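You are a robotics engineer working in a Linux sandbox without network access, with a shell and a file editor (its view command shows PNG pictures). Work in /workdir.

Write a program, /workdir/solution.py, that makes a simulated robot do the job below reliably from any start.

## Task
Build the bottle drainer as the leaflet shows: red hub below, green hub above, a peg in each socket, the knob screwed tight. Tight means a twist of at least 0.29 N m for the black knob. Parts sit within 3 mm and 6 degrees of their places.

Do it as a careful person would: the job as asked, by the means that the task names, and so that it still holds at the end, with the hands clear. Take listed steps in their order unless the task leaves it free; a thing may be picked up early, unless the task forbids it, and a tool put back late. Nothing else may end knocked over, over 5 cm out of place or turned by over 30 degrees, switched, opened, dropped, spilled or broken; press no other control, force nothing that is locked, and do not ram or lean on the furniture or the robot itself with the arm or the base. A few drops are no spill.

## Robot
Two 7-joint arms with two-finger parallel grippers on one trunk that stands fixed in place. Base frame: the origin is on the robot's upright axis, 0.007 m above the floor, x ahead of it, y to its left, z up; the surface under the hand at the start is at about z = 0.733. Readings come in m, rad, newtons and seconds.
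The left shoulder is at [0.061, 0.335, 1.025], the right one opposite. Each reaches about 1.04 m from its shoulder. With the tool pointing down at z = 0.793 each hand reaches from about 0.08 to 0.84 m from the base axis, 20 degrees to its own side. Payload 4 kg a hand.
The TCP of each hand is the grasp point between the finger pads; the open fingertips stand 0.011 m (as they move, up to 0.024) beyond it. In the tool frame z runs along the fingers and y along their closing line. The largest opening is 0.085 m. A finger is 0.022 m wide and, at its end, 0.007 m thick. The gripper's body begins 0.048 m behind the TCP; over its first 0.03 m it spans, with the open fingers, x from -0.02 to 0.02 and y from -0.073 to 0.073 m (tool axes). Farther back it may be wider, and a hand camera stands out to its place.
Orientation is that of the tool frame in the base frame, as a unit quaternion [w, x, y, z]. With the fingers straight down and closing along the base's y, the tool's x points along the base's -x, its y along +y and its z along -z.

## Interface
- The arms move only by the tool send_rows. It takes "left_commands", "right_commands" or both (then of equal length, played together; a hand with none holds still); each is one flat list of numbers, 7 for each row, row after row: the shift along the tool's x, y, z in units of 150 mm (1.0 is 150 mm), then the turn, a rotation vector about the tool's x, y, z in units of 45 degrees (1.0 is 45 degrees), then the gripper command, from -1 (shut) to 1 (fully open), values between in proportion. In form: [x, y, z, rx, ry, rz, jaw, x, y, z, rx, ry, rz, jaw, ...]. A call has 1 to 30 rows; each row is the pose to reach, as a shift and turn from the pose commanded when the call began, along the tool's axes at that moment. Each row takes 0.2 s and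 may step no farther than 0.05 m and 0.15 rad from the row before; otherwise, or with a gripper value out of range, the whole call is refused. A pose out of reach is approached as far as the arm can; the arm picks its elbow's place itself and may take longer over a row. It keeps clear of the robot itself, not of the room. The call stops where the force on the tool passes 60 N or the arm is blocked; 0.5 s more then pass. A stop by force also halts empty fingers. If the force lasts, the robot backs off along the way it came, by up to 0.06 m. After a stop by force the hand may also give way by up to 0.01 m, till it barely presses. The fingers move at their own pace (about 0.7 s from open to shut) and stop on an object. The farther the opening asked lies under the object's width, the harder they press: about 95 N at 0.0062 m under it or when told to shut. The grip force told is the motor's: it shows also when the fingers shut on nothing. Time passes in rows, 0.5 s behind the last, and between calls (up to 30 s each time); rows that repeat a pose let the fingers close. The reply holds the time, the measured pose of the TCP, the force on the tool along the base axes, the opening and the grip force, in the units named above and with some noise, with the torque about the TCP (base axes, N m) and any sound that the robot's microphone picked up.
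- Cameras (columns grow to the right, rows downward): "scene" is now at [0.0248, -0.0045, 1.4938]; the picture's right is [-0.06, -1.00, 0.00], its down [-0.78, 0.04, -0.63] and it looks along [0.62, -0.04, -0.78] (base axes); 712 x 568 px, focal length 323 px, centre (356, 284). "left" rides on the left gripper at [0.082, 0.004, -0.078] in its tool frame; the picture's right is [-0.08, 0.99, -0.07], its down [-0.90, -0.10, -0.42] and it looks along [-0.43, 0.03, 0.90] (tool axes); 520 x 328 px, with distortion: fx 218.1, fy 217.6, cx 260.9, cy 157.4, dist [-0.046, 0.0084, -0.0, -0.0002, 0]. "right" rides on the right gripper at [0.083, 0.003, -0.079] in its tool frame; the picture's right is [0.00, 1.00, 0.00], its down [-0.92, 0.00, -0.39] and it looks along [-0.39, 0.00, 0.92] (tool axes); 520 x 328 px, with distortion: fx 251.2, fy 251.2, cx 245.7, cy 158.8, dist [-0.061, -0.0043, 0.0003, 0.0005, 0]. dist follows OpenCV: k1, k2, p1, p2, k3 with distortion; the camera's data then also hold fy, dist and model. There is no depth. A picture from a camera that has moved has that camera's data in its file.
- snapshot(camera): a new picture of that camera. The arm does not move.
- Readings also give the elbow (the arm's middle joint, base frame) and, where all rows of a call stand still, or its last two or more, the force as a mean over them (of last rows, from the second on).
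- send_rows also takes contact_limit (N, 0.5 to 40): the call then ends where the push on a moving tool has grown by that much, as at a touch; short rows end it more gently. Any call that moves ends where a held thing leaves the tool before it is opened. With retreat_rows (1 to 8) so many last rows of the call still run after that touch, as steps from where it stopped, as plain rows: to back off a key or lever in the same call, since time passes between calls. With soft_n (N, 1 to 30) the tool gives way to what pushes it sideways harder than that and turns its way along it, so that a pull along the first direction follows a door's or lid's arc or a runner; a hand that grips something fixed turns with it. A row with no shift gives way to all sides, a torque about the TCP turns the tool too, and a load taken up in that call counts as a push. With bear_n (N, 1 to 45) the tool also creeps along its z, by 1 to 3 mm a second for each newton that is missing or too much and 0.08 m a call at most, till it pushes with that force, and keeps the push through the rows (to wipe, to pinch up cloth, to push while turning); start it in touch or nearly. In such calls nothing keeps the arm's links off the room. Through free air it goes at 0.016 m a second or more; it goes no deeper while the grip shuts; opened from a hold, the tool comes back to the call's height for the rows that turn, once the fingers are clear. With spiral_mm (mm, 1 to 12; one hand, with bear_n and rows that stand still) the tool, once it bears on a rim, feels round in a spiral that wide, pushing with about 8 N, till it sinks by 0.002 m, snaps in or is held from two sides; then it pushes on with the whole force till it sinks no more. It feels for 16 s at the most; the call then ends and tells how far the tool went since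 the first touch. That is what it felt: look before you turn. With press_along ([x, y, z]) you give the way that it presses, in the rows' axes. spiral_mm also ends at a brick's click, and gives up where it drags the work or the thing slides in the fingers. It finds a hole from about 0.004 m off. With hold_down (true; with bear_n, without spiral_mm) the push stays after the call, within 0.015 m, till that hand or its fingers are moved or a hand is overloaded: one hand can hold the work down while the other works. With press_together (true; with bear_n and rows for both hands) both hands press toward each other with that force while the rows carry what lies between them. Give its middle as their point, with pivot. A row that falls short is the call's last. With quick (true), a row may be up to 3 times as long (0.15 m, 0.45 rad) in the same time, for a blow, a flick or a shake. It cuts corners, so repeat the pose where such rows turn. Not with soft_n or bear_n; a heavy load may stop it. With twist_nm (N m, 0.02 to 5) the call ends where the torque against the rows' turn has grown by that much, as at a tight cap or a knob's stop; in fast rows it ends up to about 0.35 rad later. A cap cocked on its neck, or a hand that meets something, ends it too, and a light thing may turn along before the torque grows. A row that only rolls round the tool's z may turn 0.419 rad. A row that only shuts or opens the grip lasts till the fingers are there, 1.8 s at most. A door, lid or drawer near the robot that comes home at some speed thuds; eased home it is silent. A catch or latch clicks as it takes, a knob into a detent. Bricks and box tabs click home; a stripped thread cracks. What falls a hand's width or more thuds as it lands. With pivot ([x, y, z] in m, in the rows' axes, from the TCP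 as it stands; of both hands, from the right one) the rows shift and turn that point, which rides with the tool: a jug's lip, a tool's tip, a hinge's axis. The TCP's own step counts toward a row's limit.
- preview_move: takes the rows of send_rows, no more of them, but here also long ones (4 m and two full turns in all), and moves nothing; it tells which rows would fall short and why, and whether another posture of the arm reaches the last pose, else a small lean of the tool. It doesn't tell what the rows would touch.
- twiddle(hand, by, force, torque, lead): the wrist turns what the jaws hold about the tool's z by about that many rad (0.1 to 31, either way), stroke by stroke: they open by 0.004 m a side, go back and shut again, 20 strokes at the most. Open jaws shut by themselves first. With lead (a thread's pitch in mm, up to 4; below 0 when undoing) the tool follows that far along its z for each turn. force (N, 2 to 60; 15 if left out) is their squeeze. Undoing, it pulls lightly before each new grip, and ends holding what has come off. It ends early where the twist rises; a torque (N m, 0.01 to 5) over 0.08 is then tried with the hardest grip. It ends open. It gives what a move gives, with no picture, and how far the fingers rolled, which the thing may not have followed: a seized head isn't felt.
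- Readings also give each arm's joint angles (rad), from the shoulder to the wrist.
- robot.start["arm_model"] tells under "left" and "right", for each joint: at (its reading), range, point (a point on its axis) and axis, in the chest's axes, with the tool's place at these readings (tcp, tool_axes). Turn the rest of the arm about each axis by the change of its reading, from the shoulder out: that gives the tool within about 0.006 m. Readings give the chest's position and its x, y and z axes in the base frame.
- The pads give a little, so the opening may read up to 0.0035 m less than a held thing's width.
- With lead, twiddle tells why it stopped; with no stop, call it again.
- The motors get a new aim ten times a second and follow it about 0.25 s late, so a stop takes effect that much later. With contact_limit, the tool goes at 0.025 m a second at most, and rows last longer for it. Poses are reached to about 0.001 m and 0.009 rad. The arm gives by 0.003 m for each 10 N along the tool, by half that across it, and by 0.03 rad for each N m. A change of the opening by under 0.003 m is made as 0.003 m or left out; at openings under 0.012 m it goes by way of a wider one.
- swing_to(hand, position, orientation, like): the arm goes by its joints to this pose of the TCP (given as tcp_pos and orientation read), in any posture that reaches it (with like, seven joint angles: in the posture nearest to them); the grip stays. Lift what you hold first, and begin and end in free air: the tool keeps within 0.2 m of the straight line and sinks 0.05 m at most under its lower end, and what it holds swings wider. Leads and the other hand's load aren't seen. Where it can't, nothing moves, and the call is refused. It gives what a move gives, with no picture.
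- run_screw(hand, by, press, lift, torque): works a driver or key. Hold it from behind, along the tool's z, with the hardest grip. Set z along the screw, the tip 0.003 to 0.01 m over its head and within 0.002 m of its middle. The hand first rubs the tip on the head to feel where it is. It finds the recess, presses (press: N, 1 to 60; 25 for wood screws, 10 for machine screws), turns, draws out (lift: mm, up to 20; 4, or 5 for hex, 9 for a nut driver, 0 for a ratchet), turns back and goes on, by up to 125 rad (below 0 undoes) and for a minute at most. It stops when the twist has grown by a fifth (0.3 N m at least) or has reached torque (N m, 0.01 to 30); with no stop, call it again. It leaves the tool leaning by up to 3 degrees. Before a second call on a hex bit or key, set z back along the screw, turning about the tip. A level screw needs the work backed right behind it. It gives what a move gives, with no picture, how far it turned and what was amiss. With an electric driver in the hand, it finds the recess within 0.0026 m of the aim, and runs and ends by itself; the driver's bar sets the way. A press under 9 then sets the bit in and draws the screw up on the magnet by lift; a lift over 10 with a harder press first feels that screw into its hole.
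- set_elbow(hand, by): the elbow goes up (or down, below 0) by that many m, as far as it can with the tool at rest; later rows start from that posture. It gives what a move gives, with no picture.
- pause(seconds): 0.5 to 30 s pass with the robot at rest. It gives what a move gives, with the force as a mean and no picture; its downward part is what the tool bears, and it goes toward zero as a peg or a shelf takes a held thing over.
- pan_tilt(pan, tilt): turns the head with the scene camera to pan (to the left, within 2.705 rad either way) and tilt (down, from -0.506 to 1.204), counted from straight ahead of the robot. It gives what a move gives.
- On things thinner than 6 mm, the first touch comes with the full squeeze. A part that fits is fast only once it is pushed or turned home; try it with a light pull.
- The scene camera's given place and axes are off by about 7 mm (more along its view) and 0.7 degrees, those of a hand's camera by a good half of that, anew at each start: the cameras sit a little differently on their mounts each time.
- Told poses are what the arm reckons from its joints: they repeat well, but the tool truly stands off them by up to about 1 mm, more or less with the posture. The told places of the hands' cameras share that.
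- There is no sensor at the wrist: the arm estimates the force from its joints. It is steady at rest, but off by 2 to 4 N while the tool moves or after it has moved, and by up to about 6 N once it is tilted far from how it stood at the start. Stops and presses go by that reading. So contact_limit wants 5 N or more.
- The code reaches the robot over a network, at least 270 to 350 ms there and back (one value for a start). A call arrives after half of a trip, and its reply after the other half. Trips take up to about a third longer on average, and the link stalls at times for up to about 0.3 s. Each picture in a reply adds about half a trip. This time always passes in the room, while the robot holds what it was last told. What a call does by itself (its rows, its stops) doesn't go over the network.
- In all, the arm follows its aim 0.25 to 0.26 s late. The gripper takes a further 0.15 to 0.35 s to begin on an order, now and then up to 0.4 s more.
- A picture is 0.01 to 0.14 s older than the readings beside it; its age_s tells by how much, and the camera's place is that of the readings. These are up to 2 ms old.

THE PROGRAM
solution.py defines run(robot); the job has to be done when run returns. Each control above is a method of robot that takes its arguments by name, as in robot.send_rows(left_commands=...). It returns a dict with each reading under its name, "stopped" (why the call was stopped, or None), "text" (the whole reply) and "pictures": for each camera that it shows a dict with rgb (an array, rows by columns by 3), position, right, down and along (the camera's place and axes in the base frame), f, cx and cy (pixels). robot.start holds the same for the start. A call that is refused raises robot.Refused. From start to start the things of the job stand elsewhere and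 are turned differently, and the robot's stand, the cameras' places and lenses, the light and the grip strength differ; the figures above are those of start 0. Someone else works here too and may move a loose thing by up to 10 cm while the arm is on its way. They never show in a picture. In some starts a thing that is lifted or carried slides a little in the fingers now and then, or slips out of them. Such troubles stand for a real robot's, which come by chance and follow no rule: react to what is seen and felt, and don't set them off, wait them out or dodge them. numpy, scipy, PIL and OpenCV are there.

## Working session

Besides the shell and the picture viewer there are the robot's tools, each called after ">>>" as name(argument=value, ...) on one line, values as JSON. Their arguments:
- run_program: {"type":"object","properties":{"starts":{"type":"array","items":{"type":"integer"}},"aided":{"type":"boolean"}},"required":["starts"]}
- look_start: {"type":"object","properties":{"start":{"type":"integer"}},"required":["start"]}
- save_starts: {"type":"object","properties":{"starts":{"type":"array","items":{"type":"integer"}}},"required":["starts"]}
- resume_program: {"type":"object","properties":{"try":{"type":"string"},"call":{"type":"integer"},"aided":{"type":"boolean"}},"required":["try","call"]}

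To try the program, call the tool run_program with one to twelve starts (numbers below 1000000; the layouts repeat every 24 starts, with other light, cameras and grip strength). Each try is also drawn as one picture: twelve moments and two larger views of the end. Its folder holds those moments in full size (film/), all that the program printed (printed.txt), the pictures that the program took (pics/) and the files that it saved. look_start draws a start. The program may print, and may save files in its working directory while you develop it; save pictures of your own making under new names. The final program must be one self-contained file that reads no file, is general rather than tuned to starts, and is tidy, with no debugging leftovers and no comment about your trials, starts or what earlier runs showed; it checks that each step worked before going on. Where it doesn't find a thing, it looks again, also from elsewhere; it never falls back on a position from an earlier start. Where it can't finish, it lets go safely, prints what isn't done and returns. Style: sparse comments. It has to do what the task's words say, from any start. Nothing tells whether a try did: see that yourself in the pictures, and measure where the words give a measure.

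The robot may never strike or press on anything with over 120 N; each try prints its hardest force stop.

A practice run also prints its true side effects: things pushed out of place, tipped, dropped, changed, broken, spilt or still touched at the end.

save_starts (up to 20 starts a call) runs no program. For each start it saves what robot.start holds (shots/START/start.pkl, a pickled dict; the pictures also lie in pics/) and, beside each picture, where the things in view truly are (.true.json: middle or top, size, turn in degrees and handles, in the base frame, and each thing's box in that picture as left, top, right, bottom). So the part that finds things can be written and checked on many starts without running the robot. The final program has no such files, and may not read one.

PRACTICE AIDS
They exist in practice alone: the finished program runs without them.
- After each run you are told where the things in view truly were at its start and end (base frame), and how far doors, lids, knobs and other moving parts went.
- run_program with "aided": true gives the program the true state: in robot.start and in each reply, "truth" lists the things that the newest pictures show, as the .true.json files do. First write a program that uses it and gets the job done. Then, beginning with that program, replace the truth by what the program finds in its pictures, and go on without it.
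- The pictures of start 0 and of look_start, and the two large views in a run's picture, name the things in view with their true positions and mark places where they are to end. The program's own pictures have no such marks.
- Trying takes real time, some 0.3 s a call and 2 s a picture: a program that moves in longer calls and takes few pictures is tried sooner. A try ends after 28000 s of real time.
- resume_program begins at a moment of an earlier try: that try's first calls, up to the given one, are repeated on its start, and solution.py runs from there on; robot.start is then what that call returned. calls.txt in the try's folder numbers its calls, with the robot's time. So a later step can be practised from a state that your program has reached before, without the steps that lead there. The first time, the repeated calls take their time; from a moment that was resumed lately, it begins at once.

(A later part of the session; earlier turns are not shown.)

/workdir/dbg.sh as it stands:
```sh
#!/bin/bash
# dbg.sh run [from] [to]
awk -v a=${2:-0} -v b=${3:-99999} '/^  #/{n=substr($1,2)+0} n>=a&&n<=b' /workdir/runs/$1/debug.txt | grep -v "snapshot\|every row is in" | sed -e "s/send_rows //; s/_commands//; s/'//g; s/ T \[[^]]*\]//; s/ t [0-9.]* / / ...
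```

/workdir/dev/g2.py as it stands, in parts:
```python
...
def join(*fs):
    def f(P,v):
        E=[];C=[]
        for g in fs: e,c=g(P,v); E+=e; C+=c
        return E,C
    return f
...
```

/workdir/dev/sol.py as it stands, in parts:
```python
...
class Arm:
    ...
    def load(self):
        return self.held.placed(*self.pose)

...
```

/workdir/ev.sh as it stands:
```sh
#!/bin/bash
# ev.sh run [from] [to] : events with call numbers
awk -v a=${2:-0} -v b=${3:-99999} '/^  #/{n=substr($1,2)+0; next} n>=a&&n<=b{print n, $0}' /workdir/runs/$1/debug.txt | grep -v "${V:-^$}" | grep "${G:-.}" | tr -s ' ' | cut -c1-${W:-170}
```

```bash
cd /workdir; for r in 025_start158 025_start159; do grep -n -i "60 N\|passed\|overload" runs/$r/debug.txt | cut -c1-600; G="TURNED\|STUD" ./ev.sh $r | tail -12; done; cd dev; cat s1.py | head -30
```

```text
651:  #475 send_rows {'right_commands': 1} t 880.8 p [0.6749, -0.0774, 0.9495] F [1.3, -2.1, -5.7] T [0.38, -0.02, 0.14] w 0.058 1.1 q [0.5, 0.7, 0.2, 1.3, -0.1, 0.8, -0.0] ['stops so far: 1, the hardest at 60 N', 'stopped in row 1 (right hand): the force on the tool passed its limit at 60 N (the readings are from after the stop); the commanded pose is now the measured one']
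654:  #477 send_rows {'right_commands': 1} t 883.8 p [0.679, -0.0762, 0.9755] F [0.6, -0.8, -1.5] T [0.05, -0.03, -0.04] w 0.06 0.0 q [0.5, 0.7, 0.2, 1.2, -0.1, 0.9, -0.0] ['stops so far: 1, the hardest at 60 N']
655:  #478 send_rows {'right_commands': 13} t 887.1 p [0.6845, -0.078, 0.9726] F [-1.1, -2.6, -1.9] T [0.45, -0.06, -0.17] w 0.06 0.0 q [0.2, 1.0, -0.3, 0.5, -0.1, 1.6, 1.5] ['stops so far: 1, the hardest at 60 N']
656:  #479 send_rows {'right_commands': 1} t 888.3 p [0.6834, -0.0793, 0.9652] F [-1.1, -2.2, -2.5] T [0.47, -0.02, -0.23] w 0.06 0.0 q [0.2, 1.0, -0.3, 0.5, -0.1, 1.6, 1.5] ['stops so far: 1, the hardest at 60 N']
657:  #480 send_rows {'right_commands': 1} t 889.3 p [0.6845, -0.0778, 0.9633] F [-1.3, -1.8, -0.8] T [0.39, -0.15, -0.11] w 0.0596 0.0 q [0.2, 1.0, -0.3, 0.5, -0.1, 1.6, 1.5] ['stops so far: 1, the hardest at 60 N']
658:  #481 send_rows {'right_commands': 1} t 891.4 p [0.6834, -0.0784, 0.964] F [-3.6, -2.6, -0.8] T [0.46, 0.06, -0.06] w 0.0388 57.2 q [0.2, 1.0, -0.3, 0.5, -0.1, 1.6, 1.5] ['stops so far: 1, the hardest at 60 N']
659:  #482 send_rows {'right_commands': 30, 'bear_n': 32, 'twist_nm': 0.48, 'press_along': [-0.35, -0.21, 0.91]} t 898.2 p [0.678, -0.076, 0.9628] F [-4.4, -1.7, 33.8] T [-0.47, -0.41, -0.09] w 0.0388 56.9 q [0.6, 0.7, 0.3, 1.3, -0.1, 0.8, -0.1] ['stops so far: 1, the hardest at 60 N']
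661:  #483 send_rows {'right_commands': 1} t 899.6 p [0.6732, -0.0779, 0.9299] F [0.9, -0.4, -1.0] T [0.02, -0.04, 0.02] w 0.06 0.0 q [0.6, 0.7, 0.3, 1.3, -0.2, 0.8, -0.1] ['stops so far: 1, the hardest at 60 N']
664:  #485 send_rows {'right_commands': 2} t 902.2 p [0.6788, -0.0766, 0.9729] F [0.7, -0.3, -2.5] T [0.07, -0.11, -0.11] w 0.06 0.1 q [0.5, 0.7, 0.3, 1.2, -0.1, 1.0, -0.1] ['stops so far: 1, the hardest at 60 N']
665:  #486 send_rows {'right_commands': 13} t 905.8 p [0.6835, -0.0787, 0.9732] F [-0.3, -3.4, -1.4] T [0.54, 0.01, -0.13] w 0.06 0.1 q [0.2, 1.0, -0.3, 0.6, -0.1, 1.6, 1.5] ['stops so far: 1, the hardest at 60 N']
666:  #487 send_rows {'right_commands': 1} t 906.8 p [0.684, -0.0779, 0.9642] F [-0.6, 0.2, -1.7] T [0.07, -0.02, -0.04] w 0.06 0.1 q [0.2, 1.0, -0.3, 0.6, -0.1, 1.6, 1.5] ['stops so far: 1, the hardest at 60 N']
667:  #488 send_rows {'right_commands': 1} t 907.8 p [0.6839, -0.0794, 0.9644] F [-1.5, -1.9, -0.5] T [0.3, -0.04, -0.26] w 0.06 0.2 q [0.1, 1.0, -0.3, 0.6, -0.1, 1.5, 1.5] ['stops so far: 1, the hardest at 60 N']
668:  #489 send_rows {'right_commands': 1} t 909.4 p [0.6833, -0.08, 0.9649] F [-3.5, -2.8, 0.0] T [0.27, 0.1, -0.13] w 0.0388 57.1 q [0.1, 1.0, -0.3, 0.6, -0.1, 1.5, 1.5] ['stops so far: 1, the hardest at 60 N']
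669:  #490 send_rows {'right_commands': 30, 'bear_n': 32, 'twist_nm': 0.48, 'press_along': [-0.36, -0.21, 0.91]} t 916.2 p [0.6766, -0.0757, 0.9633] F [-5.8, -2.4, 33.4] T [-0.14, -0.38, -0.05] w 0.0388 56.2 q [0.6, 0.7, 0.3, 1.3, -0.1, 0.8, -0.1] ['stops so far: 1, the hardest at 60 N']
671:  #491 send_rows {'right_commands': 1} t 918.5 p [0.6766, -0.0756, 0.9633] F [0.1, -0.1, -1.6] T [0.07, -0.19, -0.1] w 0.06 0.2 q [0.6, 0.7, 0.3, 1.3, -0.1, 0.8, -0.1] ['stops so far: 1, the hardest at 60 N']
674:  #493 send_rows {'right_commands': 1} t 920.4 p [0.6759, -0.0774, 0.9409] F [-0.5, 0.0, -1.7] T [-0.05, -0.06, 0.03] w 0.06 0.1 q [0.6, 0.7, 0.3, 1.2, -0.2, 0.9, -0.1] ['stops so far: 1, the hardest at 60 N']
675:  #494 send_rows {'right_commands': 13} t 923.8 p [0.6834, -0.0783, 0.9718] F [0.3, -1.6, -0.5] T [0.26, 0.1, 0.03] w 0.06 0.0 q [0.2, 1.0, -0.3, 0.6, -0.1, 1.5, 1.5] ['stops so far: 1, the hardest at 60 N']
676:  #495 send_rows {'right_commands': 1} t 924.8 p [0.6833, -0.0787, 0.9635] F [-1.3, -2.1, 1.9] T [0.3, -0.06, -0.07] w 0.06 0.1 q [0.2, 1.0, -0.3, 0.6, -0.1, 1.5, 1.5] ['stops so far: 1, the hardest at 60 N']
677:  #496 send_rows {'right_commands': 1} t 925.8 p [0.6839, -0.0782, 0.9647] F [-1.6, -2.5, 1.7] T [0.27, -0.15, -0.16] w 0.06 0.0 q [0.2, 1.0, -0.3, 0.6, -0.1, 1.5, 1.5] ['stops so far: 1, the hardest at 60 N']
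678:  #497 send_rows {'right_commands': 1} t 927.9 p [0.6826, -0.0784, 0.9655] F [-4.3, -3.4, 1.0] T [0.44, -0.18, -0.15] w 0.0388 55.0 q [0.2, 1.0, -0.3, 0.6, -0.1, 1.5, 1.5] ['stops so far: 1, the hardest at 60 N']
679:  #498 send_rows {'right_commands': 30, 'bear_n': 32, 'twist_nm': 0.48, 'press_along': [-0.37, -0.2, 0.91]} t 934.7 p [0.6779, -0.0755, 0.9643] F [-3.8, -1.1, 31.9] T [-0.45, -0.17, 0.01] w 0.0388 55.0 q [0.6, 0.7, 0.3, 1.2, -0.1, 0.9, -0.2] ['stops so far: 1, the hardest at 60 N']
681:  #499 send_rows {'right_commands': 1} t 936.1 p [0.6737, -0.0774, 0.9321] F [0.3, 0.3, -1.5] T [-0.14, -0.01, -0.01] w 0.0604 0.0 q [0.6, 0.7, 0.3, 1.3, -0.2, 0.9, -0.2] ['stops so far: 1, the hardest at 60 N']
684:  #501 send_rows {'right_commands': 2} t 938.9 p [0.6793, -0.0762, 0.973] F [-0.2, -0.7, -2.4] T [0.08, -0.15, -0.13] w 0.0604 0.1 q [0.6, 0.7, 0.3, 1.2, -0.2, 1.0, -0.2] ['stops so far: 1, the hardest at 60 N']
685:  #502 send_rows {'right_commands': 13} t 942.3 p [0.6833, -0.0788, 0.9715] F [-1.4, -1.3, -0.4] T [0.24, -0.16, -0.1] w 0.0604 0.1 q [0.1, 0.9, -0.3, 0.7, -0.1, 1.5, 1.4] ['stops so far: 1, the hardest at 60 N']
686:  #503 send_rows {'right_commands': 1} t 943.2 p [0.6832, -0.0781, 0.9645] F [-0.7, -1.6, -0.4] T [0.22, -0.04, 0.04] w 0.0604 0.0 q [0.2, 1.0, -0.3, 0.7, -0.1, 1.5, 1.4] ['stops so far: 1, the hardest at 60 N']
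687:  #504 send_rows {'right_commands': 1} t 944.3 p [0.6832, -0.0781, 0.9644] F [-0.7, -1.6, -0.5] T [0.23, -0.04, 0.04] w 0.0604 0.0 q [0.2, 1.0, -0.3, 0.7, -0.1, 1.5, 1.4] ['stops so far: 1, the hardest at 60 N']
688:  #505 send_rows {'right_commands': 1} t 945.9 p [0.6825, -0.0787, 0.9648] F [-5.2, -2.6, -1.8] T [0.23, -0.15, -0.02] w 0.0388 56.3 q [0.1, 1.0, -0.3, 0.7, -0.1, 1.5, 1.4] ['stops so far: 1, the hardest at 60 N']
689:  #506 send_rows {'right_commands': 30, 'bear_n': 32, 'twist_nm': 0.48, 'press_along': [-0.38, -0.21, 0.9]} t 951.9 p [0.6779, -0.0764, 0.9638] F [-0.5, -3.5, 0.7] T [0.96, 0.5, 0.15] w 0.0388 56.9 q [0.5, 0.6, 0.2, 1.3, -0.2, 0.8, 0.2] ['stops so far: 1, the hardest at 60 N', 'stopped in row 25 (right hand): the torque grew by the amount asked; the commanded pose is now the measured one']
691:  #507 send_rows {'right_commands': 1} t 953.7 p [0.6781, -0.0765, 0.9637] F [0.2, -0.1, -2.7] T [0.07, -0.15, 0.01] w 0.0604 0.1 q [0.5, 0.6, 0.2, 1.3, -0.2, 0.8, 0.2] ['stops so far: 1, the hardest at 60 N']
694:  #509 send_rows {'right_commands': 1} t 955.6 p [0.6807, -0.0766, 0.9709] F [1.0, -1.1, -1.8] T [0.16, -0.04, -0.13] w 0.0604 0.0 q [0.5, 0.7, 0.2, 1.2, -0.2, 0.9, 0.2] ['stops so far: 1, the hardest at 60 N']
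695:  #510 send_rows {'right_commands': 7} t 957.9 p [0.6816, -0.0785, 0.9733] F [-0.9, -1.4, -2.8] T [0.31, -0.07, -0.02] w 0.0604 0.1 q [0.2, 0.8, -0.1, 1.0, -0.2, 1.2, 1.0] ['stops so far: 1, the hardest at 60 N']
696:  #511 send_rows {'right_commands': 1} t 958.9 p [0.6821, -0.0782, 0.9645] F [0.0, -3.0, -1.5] T [0.44, 0.02, 0.08] w 0.0604 0.0 q [0.2, 0.8, -0.1, 1.0, -0.2, 1.2, 1.0] ['stops so far: 1, the hardest at 60 N']
697:  #512 send_rows {'right_commands': 1} t 959.9 p [0.6819, -0.0782, 0.9644] F [-0.6, -2.3, -2.0] T [0.37, -0.11, 0.01] w 0.0604 0.1 q [0.2, 0.8, -0.1, 1.0, -0.2, 1.2, 1.0] ['stops so far: 1, the hardest at 60 N']
698:  #513 send_rows {'right_commands': 1} t 961.5 p [0.6813, -0.0778, 0.9642] F [-3.3, -0.7, 1.2] T [-0.01, -0.35, 0.28] w 0.0388 56.9 q [0.2, 0.8, -0.1, 1.0, -0.2, 1.2, 1.0] ['stops so far: 1, the hardest at 60 N']
699:  #514 send_rows {'right_commands': 30, 'bear_n': 32, 'twist_nm': 0.48, 'press_along': [-0.47, -0.16, 0.87]} t 963.6 p [0.6807, -0.0777, 0.9637] F [-1.0, -0.5, -2.2] T [0.35, -0.09, -0.14] w 0.0388 56.5 q [0.2, 0.7, -0.1, 1.1, -0.2, 1.1, 0.9] ['stops so far: 1, the hardest at 60 N', 'stopped in row 6 (right hand): the torque grew by the amount asked; the commanded pose is now the measured one']
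701:  #515 send_rows {'right_commands': 1} t 965.2 p [0.681, -0.0772, 0.9632] F [0.1, -2.5, -3.5] T [0.5, -0.03, 0.05] w 0.0652 0.1 q [0.2, 0.8, -0.1, 1.1, -0.2, 1.1, 0.9] ['stops so far: 1, the hardest at 60 N']
702:  #516 send_rows {'right_commands': 5} t 967.0 p [0.6701, -0.0988, 1.0238] F [0.5, -2.0, -1.5] T [0.38, 0.14, -0.05] w 0.0652 0.0 q [0.2, 0.7, -0.1, 1.0, -0.2, 1.2, 0.9] ['stops so far: 1, the hardest at 60 N']
704:  #518 send_rows {'right_commands': 2} t 968.7 p [0.6404, -0.0943, 1.0593] F [0.0, -1.9, -2.1] T [0.35, -0.15, -0.08] w 0.0652 0.1 q [0.3, 0.5, -0.1, 1.2, -0.1, 1.1, 0.8] ['stops so far: 1, the hardest at 60 N']
707:  #521 send_rows {'right_commands': 16} t 973.4 p [0.6573, -0.2114, 1.0145] F [-1.1, -2.1, -3.0] T [0.5, -0.16, -0.03] w 0.0652 0.1 q [0.0, 0.6, 0.2, 1.3, -0.7, 1.1, -0.6] ['stops so far: 1, the hardest at 60 N']
710:  #524 send_rows {'right_commands': 29} t 980.8 p [0.5398, -0.068, 1.0119] F [1.5, -0.8, -3.5] T [0.0, -0.19, -0.05] w 0.0652 0.1 q [0.5, 0.4, -0.3, 1.7, 0.6, 0.8, 1.7] ['stops so far: 1, the hardest at 60 N']
738:  #527 send_rows {'right_commands': 19} t 1005.8 p [0.2848, -0.7671, 1.0852] F [-0.3, -0.4, -1.6] T [0.07, -0.02, -0.04] w 0.0652 0.0 q [-0.8, 0.5, 0.6, 1.2, -0.2, 1.6, 2.0] ['stops so far: 1, the hardest at 60 N']
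426 TURNED 2.36 False h -4.1
434 TURNED 2.36 False h -3.4
442 TURNED 2.36 False h -5.0
450 TURNED 1.62 False h -5.9
458 TURNED 1.62 False h -6.7
466 TURNED 1.62 False h -7.5
474 TURNED 1.62 False h -7.6
482 TURNED 1.62 False h -8.3
490 TURNED 1.62 False h -8.0
498 TURNED 1.62 False h -7.0
506 TURNED 1.27 True h -7.5
514 TURNED 0.11 True h -7.7
680:  #498 send_rows {'right_commands': 1} t 959.0 p [0.6196, 0.0385, 0.9568] F [-3.1, 2.6, -1.2] T [-0.21, -0.19, -0.21] w 0.0588 1.8 q [0.7, 0.7, 0.2, 1.2, -0.1, 0.9, -0.1] ['stops so far: 1, the hardest at 60 N', 'stopped in row 1 (right hand): the force on the tool passed its limit at 60 N (the readings are from after the stop); the commanded pose is now the measured one']
683:  #500 send_rows {'right_commands': 1} t 962.2 p [0.6242, 0.0416, 0.9846] F [-0.4, 1.6, -1.2] T [0.0, 0.0, -0.03] w 0.0604 0.1 q [0.7, 0.7, 0.2, 1.1, -0.1, 1.0, -0.1] ['stops so far: 1, the hardest at 60 N']
684:  #501 send_rows {'right_commands': 13} t 965.6 p [0.6296, 0.0398, 0.9833] F [-0.5, 0.9, -0.7] T [0.03, 0.25, -0.02] w 0.0604 0.1 q [0.4, 1.0, -0.3, 0.5, -0.1, 1.6, 1.5] ['stops so far: 1, the hardest at 60 N']
685:  #502 send_rows {'right_commands': 1} t 966.7 p [0.63, 0.0393, 0.9762] F [0.5, 0.5, 0.3] T [-0.02, 0.3, 0.03] w 0.0604 0.1 q [0.4, 1.0, -0.3, 0.5, -0.1, 1.6, 1.5] ['stops so far: 1, the hardest at 60 N']
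686:  #503 send_rows {'right_commands': 1} t 967.8 p [0.6306, 0.0401, 0.9769] F [-0.3, -0.8, -0.5] T [0.16, -0.02, -0.11] w 0.0604 0.0 q [0.4, 1.0, -0.3, 0.5, -0.1, 1.6, 1.5] ['stops so far: 1, the hardest at 60 N']
687:  #504 send_rows {'right_commands': 1} t 969.9 p [0.6296, 0.0394, 0.9769] F [-2.7, -1.0, -0.7] T [0.07, 0.26, -0.01] w 0.042 48.8 q [0.4, 1.0, -0.3, 0.5, -0.1, 1.6, 1.5] ['stops so far: 1, the hardest at 60 N']
688:  #505 send_rows {'right_commands': 30, 'bear_n': 32, 'twist_nm': 0.48, 'press_along': [-0.36, -0.21, 0.91]} t 976.8 p [0.6228, 0.0416, 0.9764] F [-3.7, 0.0, 32.3] T [-0.5, -0.26, 0.01] w 0.042 48.8 q [0.8, 0.7, 0.3, 1.2, -0.1, 0.9, -0.2] ['stops so far: 1, the hardest at 60 N']
690:  #506 send_rows {'right_commands': 1} t 979.0 p [0.6228, 0.0416, 0.9764] F [-0.4, 1.1, -0.6] T [-0.04, 0.04, -0.04] w 0.0604 0.0 q [0.8, 0.7, 0.3, 1.2, -0.1, 0.9, -0.2] ['stops so far: 1, the hardest at 60 N']
693:  #508 send_rows {'right_commands': 1} t 981.2 p [0.6204, 0.0387, 0.9523] F [-2.2, 3.1, -1.7] T [-0.17, -0.29, -0.38] w 0.0604 0.1 q [0.7, 0.7, 0.2, 1.1, -0.1, 1.0, -0.2] ['stops so far: 1, the hardest at 60 N']
694:  #509 send_rows {'right_commands': 13} t 984.7 p [0.6305, 0.0395, 0.984] F [0.0, 1.0, -1.6] T [0.05, 0.33, -0.14] w 0.0604 0.1 q [0.4, 1.0, -0.3, 0.5, -0.1, 1.6, 1.4] ['stops so far: 1, the hardest at 60 N']
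695:  #510 send_rows {'right_commands': 1} t 986.0 p [0.6295, 0.0394, 0.975] F [-0.5, 0.5, 0.8] T [0.04, 0.13, -0.09] w 0.0604 0.1 q [0.3, 1.0, -0.3, 0.5, -0.1, 1.6, 1.4] ['stops so far: 1, the hardest at 60 N']
696:  #511 send_rows {'right_commands': 1} t 987.0 p [0.6295, 0.0394, 0.9761] F [-1.4, 0.2, -1.7] T [0.18, 0.02, -0.04] w 0.0604 0.1 q [0.3, 1.0, -0.3, 0.5, -0.1, 1.6, 1.4] ['stops so far: 1, the hardest at 60 N']
697:  #512 send_rows {'right_commands': 1} t 989.1 p [0.6294, 0.0393, 0.9766] F [-5.1, -1.6, -2.0] T [0.39, -0.15, -0.17] w 0.042 49.7 q [0.3, 1.0, -0.3, 0.5, -0.1, 1.6, 1.4] ['stops so far: 1, the hardest at 60 N']
698:  #513 send_rows {'right_commands': 30, 'bear_n': 32, 'twist_nm': 0.48, 'press_along': [-0.38, -0.21, 0.9]} t 996.4 p [0.6227, 0.0418, 0.9756] F [-4.4, -0.2, 33.7] T [-0.39, -0.32, -0.07] w 0.042 49.8 q [0.8, 0.7, 0.3, 1.2, -0.1, 0.9, -0.2] ['stops so far: 1, the hardest at 60 N']
700:  #514 send_rows {'right_commands': 1} t 998.8 p [0.6226, 0.0419, 0.9756] F [-1.3, 1.2, 0.4] T [-0.01, -0.01, -0.11] w 0.0604 0.1 q [0.8, 0.7, 0.3, 1.2, -0.1, 0.9, -0.2] ['stops so far: 1, the hardest at 60 N']
703:  #516 send_rows {'right_commands': 1} t 1001.0 p [0.6206, 0.0391, 0.9525] F [-1.8, -0.1, 1.0] T [0.24, -0.08, -0.11] w 0.0604 0.0 q [0.8, 0.7, 0.3, 1.2, -0.1, 1.0, -0.2] ['stops so far: 1, the hardest at 60 N']
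704:  #517 send_rows {'right_commands': 13} t 1004.4 p [0.6287, 0.0386, 0.9838] F [-0.6, 1.1, -1.4] T [0.04, 0.1, -0.02] w 0.0604 0.1 q [0.3, 1.0, -0.3, 0.6, -0.1, 1.6, 1.4] ['stops so far: 1, the hardest at 60 N']
705:  #518 send_rows {'right_commands': 1} t 1005.5 p [0.6301, 0.0388, 0.9765] F [-0.7, 0.6, -0.7] T [0.19, 0.11, -0.13] w 0.0604 0.1 q [0.3, 1.0, -0.3, 0.6, -0.1, 1.5, 1.4] ['stops so far: 1, the hardest at 60 N']
706:  #519 send_rows {'right_commands': 1} t 1006.5 p [0.6299, 0.0405, 0.9752] F [-0.1, 0.4, -0.9] T [0.15, 0.2, -0.17] w 0.0604 0.0 q [0.3, 1.0, -0.3, 0.6, -0.1, 1.5, 1.4] ['stops so far: 1, the hardest at 60 N']
707:  #520 send_rows {'right_commands': 1} t 1008.6 p [0.6292, 0.0396, 0.9756] F [-3.6, -0.4, 0.2] T [0.2, 0.23, -0.04] w 0.042 48.5 q [0.4, 1.0, -0.3, 0.6, -0.1, 1.5, 1.4] ['stops so far: 1, the hardest at 60 N']
708:  #521 send_rows {'right_commands': 30, 'bear_n': 32, 'twist_nm': 0.48, 'press_along': [-0.38, -0.2, 0.9]} t 1015.5 p [0.6234, 0.0423, 0.9755] F [-4.8, 0.7, 34.1] T [-0.45, -0.12, -0.05] w 0.042 48.9 q [0.8, 0.7, 0.3, 1.2, -0.1, 0.9, -0.3] ['stops so far: 1, the hardest at 60 N']
710:  #522 send_rows {'right_commands': 1} t 1017.8 p [0.6234, 0.0423, 0.9755] F [-0.7, 2.1, -0.5] T [-0.12, 0.0, -0.1] w 0.0604 0.1 q [0.8, 0.7, 0.3, 1.2, -0.1, 0.9, -0.3] ['stops so far: 1, the hardest at 60 N']
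713:  #524 send_rows {'right_commands': 1} t 1019.9 p [0.6206, 0.0392, 0.9527] F [-2.2, 1.0, 0.1] T [-0.04, -0.11, -0.08] w 0.0604 0.1 q [0.8, 0.7, 0.3, 1.1, -0.1, 1.0, -0.3] ['stops so far: 1, the hardest at 60 N']
714:  #525 send_rows {'right_commands': 13} t 1023.4 p [0.6294, 0.0385, 0.9835] F [0.8, 0.4, -1.0] T [0.01, 0.31, 0.1] w 0.0604 0.1 q [0.3, 1.0, -0.3, 0.6, -0.1, 1.5, 1.4] ['stops so far: 1, the hardest at 60 N']
715:  #526 send_rows {'right_commands': 1} t 1024.4 p [0.63, 0.0397, 0.976] F [0.3, 0.4, -1.4] T [0.03, 0.22, 0.08] w 0.0604 0.2 q [0.4, 1.0, -0.3, 0.6, -0.1, 1.5, 1.4] ['stops so far: 1, the hardest at 60 N']
716:  #527 send_rows {'right_commands': 1} t 1025.5 p [0.6298, 0.0392, 0.9767] F [0.2, 0.2, -1.9] T [0.09, 0.09, -0.1] w 0.0604 0.0 q [0.3, 1.0, -0.3, 0.6, -0.1, 1.5, 1.4] ['stops so far: 1, the hardest at 60 N']
717:  #528 send_rows {'right_commands': 1} t 1027.6 p [0.6289, 0.039, 0.9763] F [-3.2, -0.8, -0.9] T [0.21, 0.04, -0.13] w 0.042 48.9 q [0.3, 1.0, -0.3, 0.6, -0.1, 1.5, 1.4] ['stops so far: 1, the hardest at 60 N']
718:  #529 send_rows {'right_commands': 30, 'bear_n': 32, 'twist_nm': 0.48, 'press_along': [-0.39, -0.21, 0.9]} t 1034.5 p [0.6225, 0.0422, 0.9756] F [-3.9, 1.9, 33.1] T [-0.8, -0.33, 0.03] w 0.042 49.2 q [0.8, 0.7, 0.4, 1.2, -0.1, 0.9, -0.3] ['stops so far: 1, the hardest at 60 N']
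720:  #530 send_rows {'right_commands': 1} t 1037.0 p [0.6225, 0.0422, 0.9755] F [0.4, 1.6, -0.8] T [-0.11, 0.14, -0.01] w 0.0608 0.1 q [0.8, 0.7, 0.3, 1.2, -0.1, 0.9, -0.3] ['stops so far: 1, the hardest at 60 N']
723:  #532 send_rows {'right_commands': 1} t 1039.1 p [0.621, 0.0388, 0.9534] F [0.1, 1.5, 1.1] T [-0.09, 0.23, -0.09] w 0.0608 0.1 q [0.8, 0.7, 0.3, 1.1, -0.1, 1.0, -0.3] ['stops so far: 1, the hardest at 60 N']
724:  #533 send_rows {'right_commands': 13} t 1042.5 p [0.6285, 0.0392, 0.9827] F [-1.2, 0.3, -0.5] T [0.15, 0.03, -0.02] w 0.0608 0.0 q [0.3, 0.9, -0.3, 0.6, -0.1, 1.5, 1.3] ['stops so far: 1, the hardest at 60 N']
725:  #534 send_rows {'right_commands': 1} t 1043.6 p [0.6297, 0.0392, 0.9769] F [-1.2, 0.9, -0.1] T [0.09, -0.02, -0.05] w 0.0608 0.1 q [0.3, 0.9, -0.3, 0.7, -0.1, 1.5, 1.3] ['stops so far: 1, the hardest at 60 N']
726:  #535 send_rows {'right_commands': 1} t 1044.8 p [0.6295, 0.0388, 0.976] F [-1.4, 0.8, -0.5] T [0.01, -0.05, 0.03] w 0.0608 0.1 q [0.3, 1.0, -0.3, 0.6, -0.1, 1.5, 1.3] ['stops so far: 1, the hardest at 60 N']
727:  #536 send_rows {'right_commands': 1} t 1046.9 p [0.629, 0.0384, 0.9761] F [-2.4, -0.3, 0.0] T [0.16, -0.08, -0.14] w 0.042 49.9 q [0.3, 0.9, -0.3, 0.7, -0.1, 1.5, 1.3] ['stops so far: 1, the hardest at 60 N']
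728:  #537 send_rows {'right_commands': 30, 'bear_n': 32, 'twist_nm': 0.48, 'press_along': [-0.41, -0.19, 0.89]} t 1050.2 p [0.6264, 0.0375, 0.9759] F [-4.4, -1.3, 3.5] T [0.06, -0.09, -0.1] w 0.042 49.4 q [0.3, 0.8, -0.2, 1.0, -0.2, 1.2, 1.0] ['stops so far: 1, the hardest at 60 N', 'stopped in row 11 (right hand): the torque grew by the amount asked; the commanded pose is now the measured one']
730:  #538 send_rows {'right_commands': 1} t 1051.7 p [0.6279, 0.0385, 0.9754] F [-2.9, 0.6, 0.0] T [0.1, -0.21, -0.1] w 0.0596 0.1 q [0.3, 0.8, -0.2, 0.9, -0.2, 1.2, 1.0] ['stops so far: 1, the hardest at 60 N']
733:  #540 send_rows {'right_commands': 1} t 1053.8 p [0.6272, 0.0386, 0.9838] F [-1.1, 0.0, -0.8] T [0.11, -0.05, -0.15] w 0.0596 0.0 q [0.4, 0.8, -0.2, 0.9, -0.2, 1.2, 1.0] ['stops so far: 1, the hardest at 60 N']
734:  #541 send_rows {'right_commands': 2} t 1055.1 p [0.6273, 0.0385, 0.9842] F [-1.1, -0.1, -0.9] T [0.12, -0.06, -0.15] w 0.0596 0.1 q [0.4, 0.8, -0.2, 0.9, -0.2, 1.2, 1.0] ['stops so far: 1, the hardest at 60 N']
735:  #542 send_rows {'right_commands': 1} t 1056.1 p [0.6276, 0.0387, 0.976] F [0.0, -0.2, -1.3] T [0.19, 0.11, -0.11] w 0.0596 0.0 q [0.4, 0.8, -0.2, 0.9, -0.2, 1.2, 1.0] ['stops so far: 1, the hardest at 60 N']
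736:  #543 send_rows {'right_commands': 1} t 1057.1 p [0.6267, 0.0382, 0.975] F [-1.1, 0.0, -0.6] T [0.05, 0.06, -0.1] w 0.0596 0.1 q [0.4, 0.8, -0.2, 0.9, -0.2, 1.2, 1.0] ['stops so far: 1, the hardest at 60 N']
737:  #544 send_rows {'right_commands': 1} t 1058.8 p [0.6269, 0.0382, 0.976] F [-1.3, 0.4, 0.6] T [-0.18, -0.01, 0.06] w 0.042 50.5 q [0.4, 0.8, -0.2, 0.9, -0.2, 1.2, 1.0] ['stops so far: 1, the hardest at 60 N']
738:  #545 send_rows {'right_commands': 30, 'bear_n': 32, 'twist_nm': 0.48, 'press_along': [-0.46, -0.17, 0.87]} t 1060.6 p [0.6264, 0.0371, 0.9756] F [-3.7, -0.9, 0.5] T [0.1, 0.08, -0.05] w 0.042 50.7 q [0.4, 0.8, -0.2, 1.0, -0.2, 1.2, 1.0] ['stops so far: 1, the hardest at 60 N', 'stopped in row 5 (right hand): the torque grew by the amount asked; the commanded pose is now the measured one']
740:  #546 send_rows {'right_commands': 1} t 1062.1 p [0.6267, 0.0383, 0.9756] F [-1.0, 0.9, 1.0] T [-0.13, 0.04, -0.11] w 0.0656 0.0 q [0.4, 0.8, -0.2, 0.9, -0.2, 1.2, 1.0] ['stops so far: 1, the hardest at 60 N']
741:  #547 send_rows {'right_commands': 5} t 1063.9 p [0.6237, 0.015, 1.0368] F [-2.0, -0.1, -0.9] T [0.24, 0.01, -0.03] w 0.0656 0.1 q [0.3, 0.7, -0.2, 0.9, -0.2, 1.3, 1.0] ['stops so far: 1, the hardest at 60 N']
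743:  #549 send_rows {'right_commands': 2} t 1065.8 p [0.5712, -0.0256, 1.0553] F [-1.4, 2.2, -0.4] T [-0.03, 0.05, -0.11] w 0.0656 0.0 q [0.4, 0.4, -0.1, 1.3, -0.1, 1.0, 0.9] ['stops so far: 1, the hardest at 60 N']
746:  #552 send_rows {'right_commands': 16} t 1070.8 p [0.6183, -0.0677, 1.0428] F [-1.8, 1.4, -0.2] T [-0.04, 0.0, -0.18] w 0.0656 0.0 q [0.3, 0.7, 0.1, 1.1, -0.6, 1.4, -0.7] ['stops so far: 1, the hardest at 60 N']
749:  #555 send_rows {'right_commands': 30} t 1078.6 p [0.5244, 0.1018, 1.0377] F [1.6, 2.8, 0.3] T [-0.13, 0.45, -0.31] w 0.0656 0.1 q [0.9, 0.8, -0.2, 0.9, 0.7, 1.5, 2.0] ['stops so far: 1, the hardest at 60 N']
777:  #558 send_rows {'right_commands': 23} t 1115.6 p [0.2846, -0.7664, 1.0845] F [-0.4, -0.2, 1.0] T [0.13, 0.1, -0.01] w 0.0656 0.0 q [-0.6, 0.5, 0.9, 1.2, -0.4, 1.6, 2.1] ['stops so far: 1, the hardest at 60 N']
457 TURNED 1.62 False h -5.6
465 TURNED 1.62 False h -5.7
473 TURNED 1.62 False h -6.1
481 TURNED 1.62 False h -6.5
489 TURNED 1.62 False h -7.6
497 TURNED 1.62 False h -8.2
505 TURNED 1.62 False h -7.0
513 TURNED 1.62 False h -7.8
521 TURNED 1.62 False h -7.9
529 TURNED 1.62 False h -7.9
537 TURNED 0.35 True h -7.8
545 TURNED 0.02 True h -8.0
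import pickle,sys,glob,numpy as np
from scipy.spatial.transform import Rotation as Ro
np.set_printoptions(precision=1,suppress=True,linewidth=200)
for d in sorted(glob.glob('/workdir/runs/'+sys.argv[1]+'')):
    L=pickle.load(open(d+'/log.pkl','rb')); out=[]
    for i,(n,kw,r) in enumerate(L):
        if 'twist_nm' in kw and not r['stopped']:
            h='left' if 'left_commands' in kw else 'right'
            g=lambda r,k: np.array(r[h+'_'+k])
            r0,r2=L[i-1][2],L[i+1][2]
            R=lambda r: Ro.from_quat(np.roll(g(r,'orientation'),-1)).as_matrix()
            out.append('%d press %d dir %s z1 %s dp %s dF %s dTz %.2f grip %d'%(i,kw['bear_n'],np.round(100*R(r0)@kw['press_along']),np.round(100*R(r)[:,2]),1e3*(g(r2,'tcp_pos')-g(r,'tcp_pos')),g(r,'ft_force')-g(r2,'ft_force'),g(r,'wrist_torque')[2]-g(r0,'wrist_torque')[2],g(r,'grasp_force')))
    print(d[-3:]); print('\n'.join(out[int(sys.argv[2]):]))
```

```bash
cd /workdir/dev; cat > s7.py <<'E'
import pickle,sys,glob,numpy as np
from scipy.spatial.transform import Rotation as Ro
for d in sorted(glob.glob('/workdir/runs/'+sys.argv[1])):
    L=pickle.load(open(d+'/log.pkl','rb')); out=[]
    for i,(n,kw,r) in enumerate(L):
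        if 'twist_nm' in kw and not r['stopped']:
            h='left' if 'left_commands' in kw else 'right'
            z=lambda j: 1e3*(L[i+j][2][h+'_tcp_pos'][2]-r[h+'_tcp_pos'][2])
            out.append('%s%.0f/%.0f'%('*' if kw['bear_n']>12 else '',z(1),z(3)))
    print(d[-3:],' '.join(out[-9:]))
E
python s7.py '02[45]_*'; cd ..; W=330 ./dbg.sh 025_start158 473 477
```

```text
138 0/-1 0/1 *0/-3 *0/-9 *-0/-10 *-0/-9 *0/-11 *-0/-9 *0/-9
140 -0/-2 0/-1 *0/-18 *0/-17 *0/-17 *0/-17 *0/-18 *0/-16 *0/-16
141 0/1 *0/-12 *0/-12 *0/-12 *0/-11 *0/-12 *0/-12 *0/-11 *-1/-13
142 0/-1 -0/-1 0/-2 0/-1 0/-1 0/-1 *0/-18 *0/-16 *-0/-18
143 0/-1 0/-1 0/-0 -0/-0 0/-0 0/-1 0/1 *0/-13 *0/-12
144 0/-2 0/0 *0/-16 *0/-17 *0/-17 *0/-17 *0/-18 *0/-17 *0/-17
145 0/-2 0/-2 *0/-21 *0/-22 *-32/8 *0/-22 *-32/7 *0/-22 *0/-22
146 *0/-18 *0/-16 *0/-16 *-0/-15 *-0/-16 *0/-17 *-0/-17 *0/-17 *0/-17
147 0/-3 -0/-4 -0/-1 -0/-1 0/-2 *-0/-17 *0/-19 *0/-18 *-0/-19
148 *0/-16 *0/-16 *-0/-15 *-0/-15 *0/-16 *-0/-15 *-0/-15 *0/-16 *0/-16
149 *0/-11 *0/-11 *0/-11 *0/-11 *0/-12 *0/-11 *0/-9 *0/-11 *0/-10
150 *0/-13 *0/-14 *0/-13 *0/-12 *-0/-12 *0/-13 *0/-13 *0/-13 *0/-12
151 0/0 0/-1 0/0 0/0 *0/-11 *0/-11 *0/-11 *0/-11 *0/-11
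152 0/0 0/-1 0/0 0/0 -0/0 0/-1 *0/-13 *-0/-14 *0/-15
153 *0/-13 *0/-12 *0/-12 *0/-12 *-0/-12 *0/-11 *0/-11 *-0/-12 *0/-12
154 0/-3 0/-2 0/-2 0/-1 *0/-23 *0/-22 *0/-22 *0/-23 *-0/-23
155 0/-2 -0/-1 0/-2 0/-2 0/-2 0/-1 0/-1 *0/-22 *0/-21
156 0/-1 0/-2 *0/-16 *0/-17 *0/-18 *0/-17 *0/-17 *0/-18 *0/-17
157 *0/-20 *0/-19 *0/-21 *-32/10 *-32/9 *0/-20 *-0/-21 *0/-19 *0/-19
158 0/-5 0/-3 *0/-24 *0/-22 *0/-21 *-14/12 *-33/10 *0/-22 *-32/9
159 *0/-23 *0/-24 *0/-22 *0/-21 *-19/9 *0/-24 *0/-23 *0/-23 *-0/-22
160 0/1 -0/1 *0/-13 *0/-12 *0/-14 *-0/-13 *0/-13 *0/-11 *-0/-12
161 0/1 0/0 0/-1 0/0 *0/-17 *0/-19 *0/-18 *-0/-18 *0/-17
162 -0/0 0/0 *0/-18 *0/-18 *-0/-17 *0/-17 *0/-18 *0/-16 *0/-18
  #473 {right: 1} p [0.6838,-0.0798,0.9654] F [-1.1,0.1,-0.7] w 0.0388 51.6 
  #474 {right: 30,bear_n: 32,twist_nm: 0.48,press_along: [-0.34,-0.22,0.92]} p [0.6764,-0.0766,0.9638] F [-5.0,-3.2,31.8] w 0.0388 53.9 
TURNED 1.62 False h -7.6
  #475 {right: 1} p [0.6749,-0.0774,0.9495] F [1.3,-2.1,-5.7] w 0.058 1.1 [stops so far: 1,the hardest at 60 N,stopped in row 1 (right hand): the force on the tool passed its limit at 60 N (the readings are from after the stop); the commanded pose is now the measured one]
TRACK base True ag 0.66 vis 0.70 d [-0.1  0.3 -0.4] r [0. 0. 0.] | base err [ 0.9 -0.2 -0.8] tilt 0.0/0 dyaw 1.7
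  #477 {right: 1} p [0.679,-0.0762,0.9755] F [0.6,-0.8,-1.5] w 0.06 0.0 [stops so far: 1,the hardest at 60 N]
```

```bash
cd /workdir/dev; python s7.py '020_start11*'; python s7.py '022_start12*'; cd ..; W=250 ./dbg.sh 025_start154 505 524 | grep -v TRACK; cd dev; python - <<'E'
from util import *
L=load('025_start154')
for i,(n,k,r) in enumerate(L):
    if 'twist_nm' in k and k['bear_n']>12:
        print(r['text']); print([x for x in r]); print(np.round(L[i+1][1].get('right_commands',L[i+1][1].get('left_commands')),5)); print(L[i+1][2]['text'][-300:]); print(np.round(L[i+3][1].get('right_commands',L[i+3][1].get('left_commands')),4)); break
E
```

```text
114 0/7 0/8 0/7 *0/8 *0/7 *0/7 *0/7 *0/8 *0/8
116 0/8 *0/7 *0/8 *0/7 *0/6 *0/8 *0/8 *0/8 *-0/9
117 *0/7 *0/7 *0/8 *0/6 *0/7 *0/8 *-0/8 *0/8 *-0/8
118 0/7 -0/9 0/8 0/7 0/8 0/8 *-0/8 *0/8 *0/7
119 0/9 0/8 0/7 0/8 0/6 0/8 *0/9 *0/7 *0/7
127 0/2 0/1 0/3 0/2 *0/-9 *0/-9 *0/-9 *0/-8 *0/-9
128 -0/0 0/-1 0/0 0/0 0/1 *0/-13 *0/-13 *0/-16 *0/-13
129 *0/-14 *0/-13 *0/-13 *0/-14 *0/-12 *0/-15 *0/-12 *-0/-13 *0/-13
  #506 {right: 1} p [0.6502,0.0925,0.9496] F [0.7,-1.4,0.7] w 0.0604 0.1 
  #507 {right: 13} p [0.658,0.0878,0.9797] F [-0.3,-0.6,1.1] w 0.0604 0.0 
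  #508 {right: 1} p [0.6582,0.0881,0.9719] F [0.4,-0.6,0.7] w 0.0604 0.1 
  #509 {right: 1} p [0.6582,0.0877,0.9724] F [1.0,-0.6,1.3] w 0.0604 0.0 
  #510 {right: 1} p [0.6578,0.0881,0.9727] F [-1.7,-2.0,1.8] w 0.0409 58.8 
  #511 {right: 30,bear_n: 32,twist_nm: 0.48,press_along: [-0.65,-0.11,0.75]} p [0.6545,0.0957,0.9723] F [8.2,3.4,32.8] w 0.0409 58.8 
TURNED 1.62 False h -5.2
  #512 {right: 1} p [0.6545,0.0958,0.9723] F [1.6,-1.0,0.1] w 0.0604 0.0 
  #514 {right: 1} p [0.6504,0.0937,0.9505] F [1.3,-1.5,1.0] w 0.0604 0.1 
  #515 {right: 13} p [0.6579,0.0865,0.9804] F [0.8,-0.1,1.8] w 0.0604 0.0 
  #516 {right: 1} p [0.6577,0.0875,0.9721] F [-0.4,-0.7,2.6] w 0.0604 0.1 
  #517 {right: 1} p [0.6584,0.0887,0.972] F [0.1,-1.1,1.9] w 0.0604 0.0 
  #518 {right: 1} p [0.6584,0.0886,0.9725] F [0.4,-1.4,1.9] w 0.0409 57.4 
  #519 {right: 30,bear_n: 32,twist_nm: 0.48,press_along: [-0.65,-0.1,0.76]} p [0.6552,0.095,0.9721] F [6.6,2.6,31.7] w 0.0409 58.6 
TURNED 1.57 False h -5.5
  #520 {right: 1} p [0.6552,0.0951,0.9721] F [2.1,-1.2,0.3] w 0.06 0.0 
  #522 {right: 1} p [0.6506,0.0923,0.9502] F [1.1,-1.8,0.8] w 0.06 0.1 
  #523 {right: 13} p [0.6579,0.088,0.9801] F [-0.4,-0.8,1.4] w 0.06 0.1 
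  #524 {right: 1} p [0.658,0.0878,0.9707] F [0.0,-0.9,2.6] w 0.06 0.1 
time: 942.6
left_tcp_pos: [0.2824, 0.767, 1.0854]
left_orientation: [0.0, 0.939, -0.343, 0.001]
left_ft_force: [-0.9, -1.1, 0.5]
left_wrist_torque: [0.26, -0.07, 0.07]
left_width: 0.03
left_grasp_force: 0.2
left_joint angles: [-1.677, 0.717, -1.292, 1.148, 0.691, 1.716, 1.288]
left_elbow: [0.021, 0.6, 1.3459]
right_tcp_pos: [0.6544, 0.0955, 0.9727]
right_orientation: [0.056, 0.939, -0.208, 0.269]
right_ft_force: [8.6, 4.7, 31.9]
right_wrist_torque: [-0.85, 0.12, 0.04]
right_width: 0.0409
right_grasp_force: 60.6
right_joint angles: [1.037, 1.03, 0.73, 0.674, -0.119, 1.3, -1.112]
right_elbow: [0.2509, -0.0209, 1.2381]
right joints allow a turn about the tool's z of: [2.094, -4.538]
chest position: [-0.0003, 0.0, 1.0249]
chest axes: [[1.0, 0.0, 0.0005], [0.0, 1.0, -0.0001], [-0.0005, 0.0001, 1.0]]
head pan, tilt: [-0.028, 0.867]
['stopped', 'text', 'time', 'left_tcp_pos', 'left_orientation', 'left_ft_force', 'left_wrist_torque', 'left_width', 'left_grasp_force', 'left_joint angles', 'left_elbow', 'right_tcp_pos', 'right_orientation', 'right_ft_force', 'right_wrist_torque', 'right_width', 'right_grasp_force', 'right_joint angles', 'right_elbow', "right joints allow a turn about the tool's z of", 'chest position', 'chest axes', 'head pan, tilt', 'truth', 'pictures']
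[0.     0.     0.     0.     0.     0.     0.4118]
angles: [1.035, 1.031, 0.728, 0.668, -0.115, 1.306, -1.112]
right_elbow: [0.2509, -0.021, 1.2371]
right joints allow a turn about the tool's z of: [2.094, -4.363]
chest position: [0.0001, -0.0001, 1.0249]
chest axes: [[1.0, 0.0, 0.0], [0.0, 1.0, 0.0], [0.0, 0.0, 1.0]]
head pan, tilt: [-0.028, 0.867]
[ 0.0298 -0.0061 -0.0421 -0.0069 -0.0476 -0.0028  0.4118]
```

```bash
cd /workdir; awk '/def twist/,/def study_post/' runs/020_start114/solution.py; awk '/def follow/,/def straight/' runs/020_start114/solution.py | head -22; W=250 ./dbg.sh 020_start116 440 456 | grep -v TRACK
```

```text
    def twist(self, arm, centre, step, press):
        """One stroke, bearing down so that the base stays put. Gives the turn made and whether the twist ended it."""
        before = arm.pose[1]
        angle = min(self.free_turn(arm, arm.aim, centre, 1), 27 * step)
        angles = np.append([0, 0], np.linspace(0, angle, int(np.ceil(angle / step - 0.01)) + 1))
        down = unit(-UP @ before * [0.5, 0.5, 1])  # the arm gives half as much across the tool as along it
        if arm.follow(*circling(arm.aim, centre, angles), bear_n=press, twist_nm=TIGHT, press_along=down.tolist()):
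            return angle, False
        made = (0.3 - rotvec(arm.pose[1] @ before.T)[2]) % (2 * np.pi) - 0.3
        return made, "torque" in str(self.link.readings["stopped"])

    def regrip(self, arm, seat, height):
        """Lets go of the knob, turns back by a whole number of its flats and takes it again."""
        p, R = self.line_up(arm, seat, height)
        centre, raised = seat.holding(arm.held).p, (p + 0.008 * UP, R)
        arm.set_jaws(REGRIP)
        arm.straight(*raised)
        arm.aim = arm.pose
        back = (self.free_turn(arm, (p, R), centre, -1) + 0.01) // KNOB.period * KNOB.period
        arm.follow(*circling(raised, centre, np.linspace(0, -back, int(back / 0.14) + 2)))
        for _ in range(2):
            arm.straight(*circling((p, R), centre, -back), exact=True)
        arm.set_jaws(0.0)

    def screw(self, arm, seat):
        """Screws the knob down till it withstands the twist in a fresh grip, and lets go of it."""
        knob, turned, press = arm.held, 0.0, 32
        travel = (STUD_TOP - KNOB_ENTRY - POST_TOP) * knob.scale
        try:
            for _ in range(60):
                made, stiff = self.twist(arm, seat.holding(knob).p, *((0.06, press) if turned > 25 else (0.14, 12)))
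                turned += made
                if seat.height(arm.load) < -travel - 0.005:
                    press = max(0.75 * press, 12)
                elif stiff and made < 0.3 and turned > 20:
                    knob.fitted = True
                if knob.fitted or turned > 65:
                    break
                self.regrip(arm, seat, -min(THREAD_PITCH * turned / (2 * np.pi), travel))
        finally:
            if not arm.has_dropped:
                self.release(arm, seat)
                self.screwed = True

    def study_post(self):
    def follow(self, P, R, **options):
        """Plays the poses; tells whether they ran to their end."""
        for part in np.array_split(np.arange(len(P)), -(-len(P) // 30)):
            reply = self.link.move("send_rows", **self.rows(P[part], R[part]), **options)
            if "left the tool" in str(reply["stopped"]):
                self.link.move("pause", seconds=1.0)
            (p, frame), last = self.pose, part[-1]
            lag, twist = p - P[last], rotvec(frame @ R[last].T)
            if self.has_dropped:
                self.aim = p, frame
                raise Snag(f"the {self.held.name} has slipped from the fingers")
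            if reply["stopped"] or any("out of reach" in key for key in reply):
                self.aim = p, frame
                return False
            share = 1.0 if "bear_n" in options or norm(lag) > 0.01 or norm(twist) > 0.04 else 0.25
            self.aim = P[last] + share * lag, rot(share * twist) @ R[last]
        return True

    def straight(self, p, R=None, step=0.03, exact=False, **options):
  #440 {left: 1} p [0.6001,0.0351,0.9803] F [-1.1,1.3,1.0] w 0.0597 0.0 
  #441 {left: 1} p [0.5999,0.0349,0.9804] F [-2.6,1.4,0.8] w 0.0399 75.4 
  #442 {left: 30,bear_n: 32,twist_nm: 0.48,press_along: [0.09,-0.0,1.0]} p [0.5976,0.0359,0.9801] F [-4.1,1.0,31.5] w 0.0399 75.1 
TURNED 1.62 False h -5.3
  #443 {left: 1} p [0.5976,0.0359,0.9801] F [-0.2,0.0,0.7] w 0.0609 0.0 
  #444 {left: 1} p [0.5979,0.0382,0.9641] F [-1.1,0.4,0.8] w 0.0609 0.0 
  #445 {left: 13} p [0.6,0.0344,0.987] F [-3.4,0.7,1.2] w 0.0609 0.1 
  #446 {left: 1} p [0.6001,0.0354,0.9807] F [-1.4,1.9,2.0] w 0.0609 0.0 
  #447 {left: 1} p [0.5997,0.0344,0.9793] F [-1.2,0.8,0.8] w 0.0609 0.1 
  #448 {left: 1} p [0.5998,0.0343,0.9798] F [-1.7,0.5,0.9] w 0.0399 79.3 
  #449 {left: 30,bear_n: 32,twist_nm: 0.48,press_along: [0.09,0.0,1.0]} p [0.5973,0.0359,0.9793] F [-7.1,1.0,30.4] w 0.0399 80.2 
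TURNED 1.62 False h -6.1
  #450 {left: 1} p [0.5973,0.0359,0.9794] F [-2.1,1.3,1.5] w 0.0603 0.1 
  #451 {left: 1} p [0.5983,0.0378,0.9657] F [-2.8,0.9,1.1] w 0.0603 0.1 
  #452 {left: 13} p [0.6005,0.0353,0.9877] F [-1.8,1.3,0.0] w 0.0603 0.1 
  #453 {left: 1} p [0.5992,0.0353,0.9793] F [-3.4,0.4,0.3] w 0.0603 0.1 
  #454 {left: 1} p [0.6001,0.0352,0.9794] F [-2.9,-1.3,0.8] w 0.0603 0.1 
  #455 {left: 1} p [0.6001,0.0343,0.9802] F [-3.7,1.1,2.7] w 0.0399 79.7 
  #456 {left: 30,bear_n: 32,twist_nm: 0.48,press_along: [0.09,0.0,1.0]} p [0.5971,0.036,0.9798] F [-6.2,1.8,31.1] w 0.0399 79.1 
TURNED 1.62 False h -5.6
```

```bash
cd /workdir; cat > solution.py <<'E'
import numpy as np
from scipy.spatial.transform import Rotation as Ro
def run(robot):
    r=robot.start; R=Ro.from_quat(np.roll(r['right_orientation'],-1)).as_matrix(); p0=np.array(r['right_tcp_pos'])
    down=[-0.34,-0.22,0.92]
    def go(tag,d,jaw,n=1,**k):
        r=robot.send_rows(right_commands=[*(np.array(d,float)@R/0.15),0,0,0,jaw]*n,**k)
        print(tag,np.round(1e3*(r['right_tcp_pos']-p0),1),r['right_ft_force'],r['time'],str(r['stopped'])[:40]); return r
    for press,ease,n in ((32,2,6),(32,2,12),(32,1,20),(12,2,6)):
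        go('press %d'%press,[0,0,0],-1,20,bear_n=press,press_along=down)
        go(' ease %d %d'%(ease,n),[0,0,0],-1,n,bear_n=ease,press_along=down)
        go(' open',[0,0,0],0.41)
        r=go(' raise 12',[0,0,0.012],0.41)
        r=go(' back',p0-r['right_tcp_pos'],0.41)
        go(' shut',[0,0,0],-1)
E
```

```text
(no output)
```

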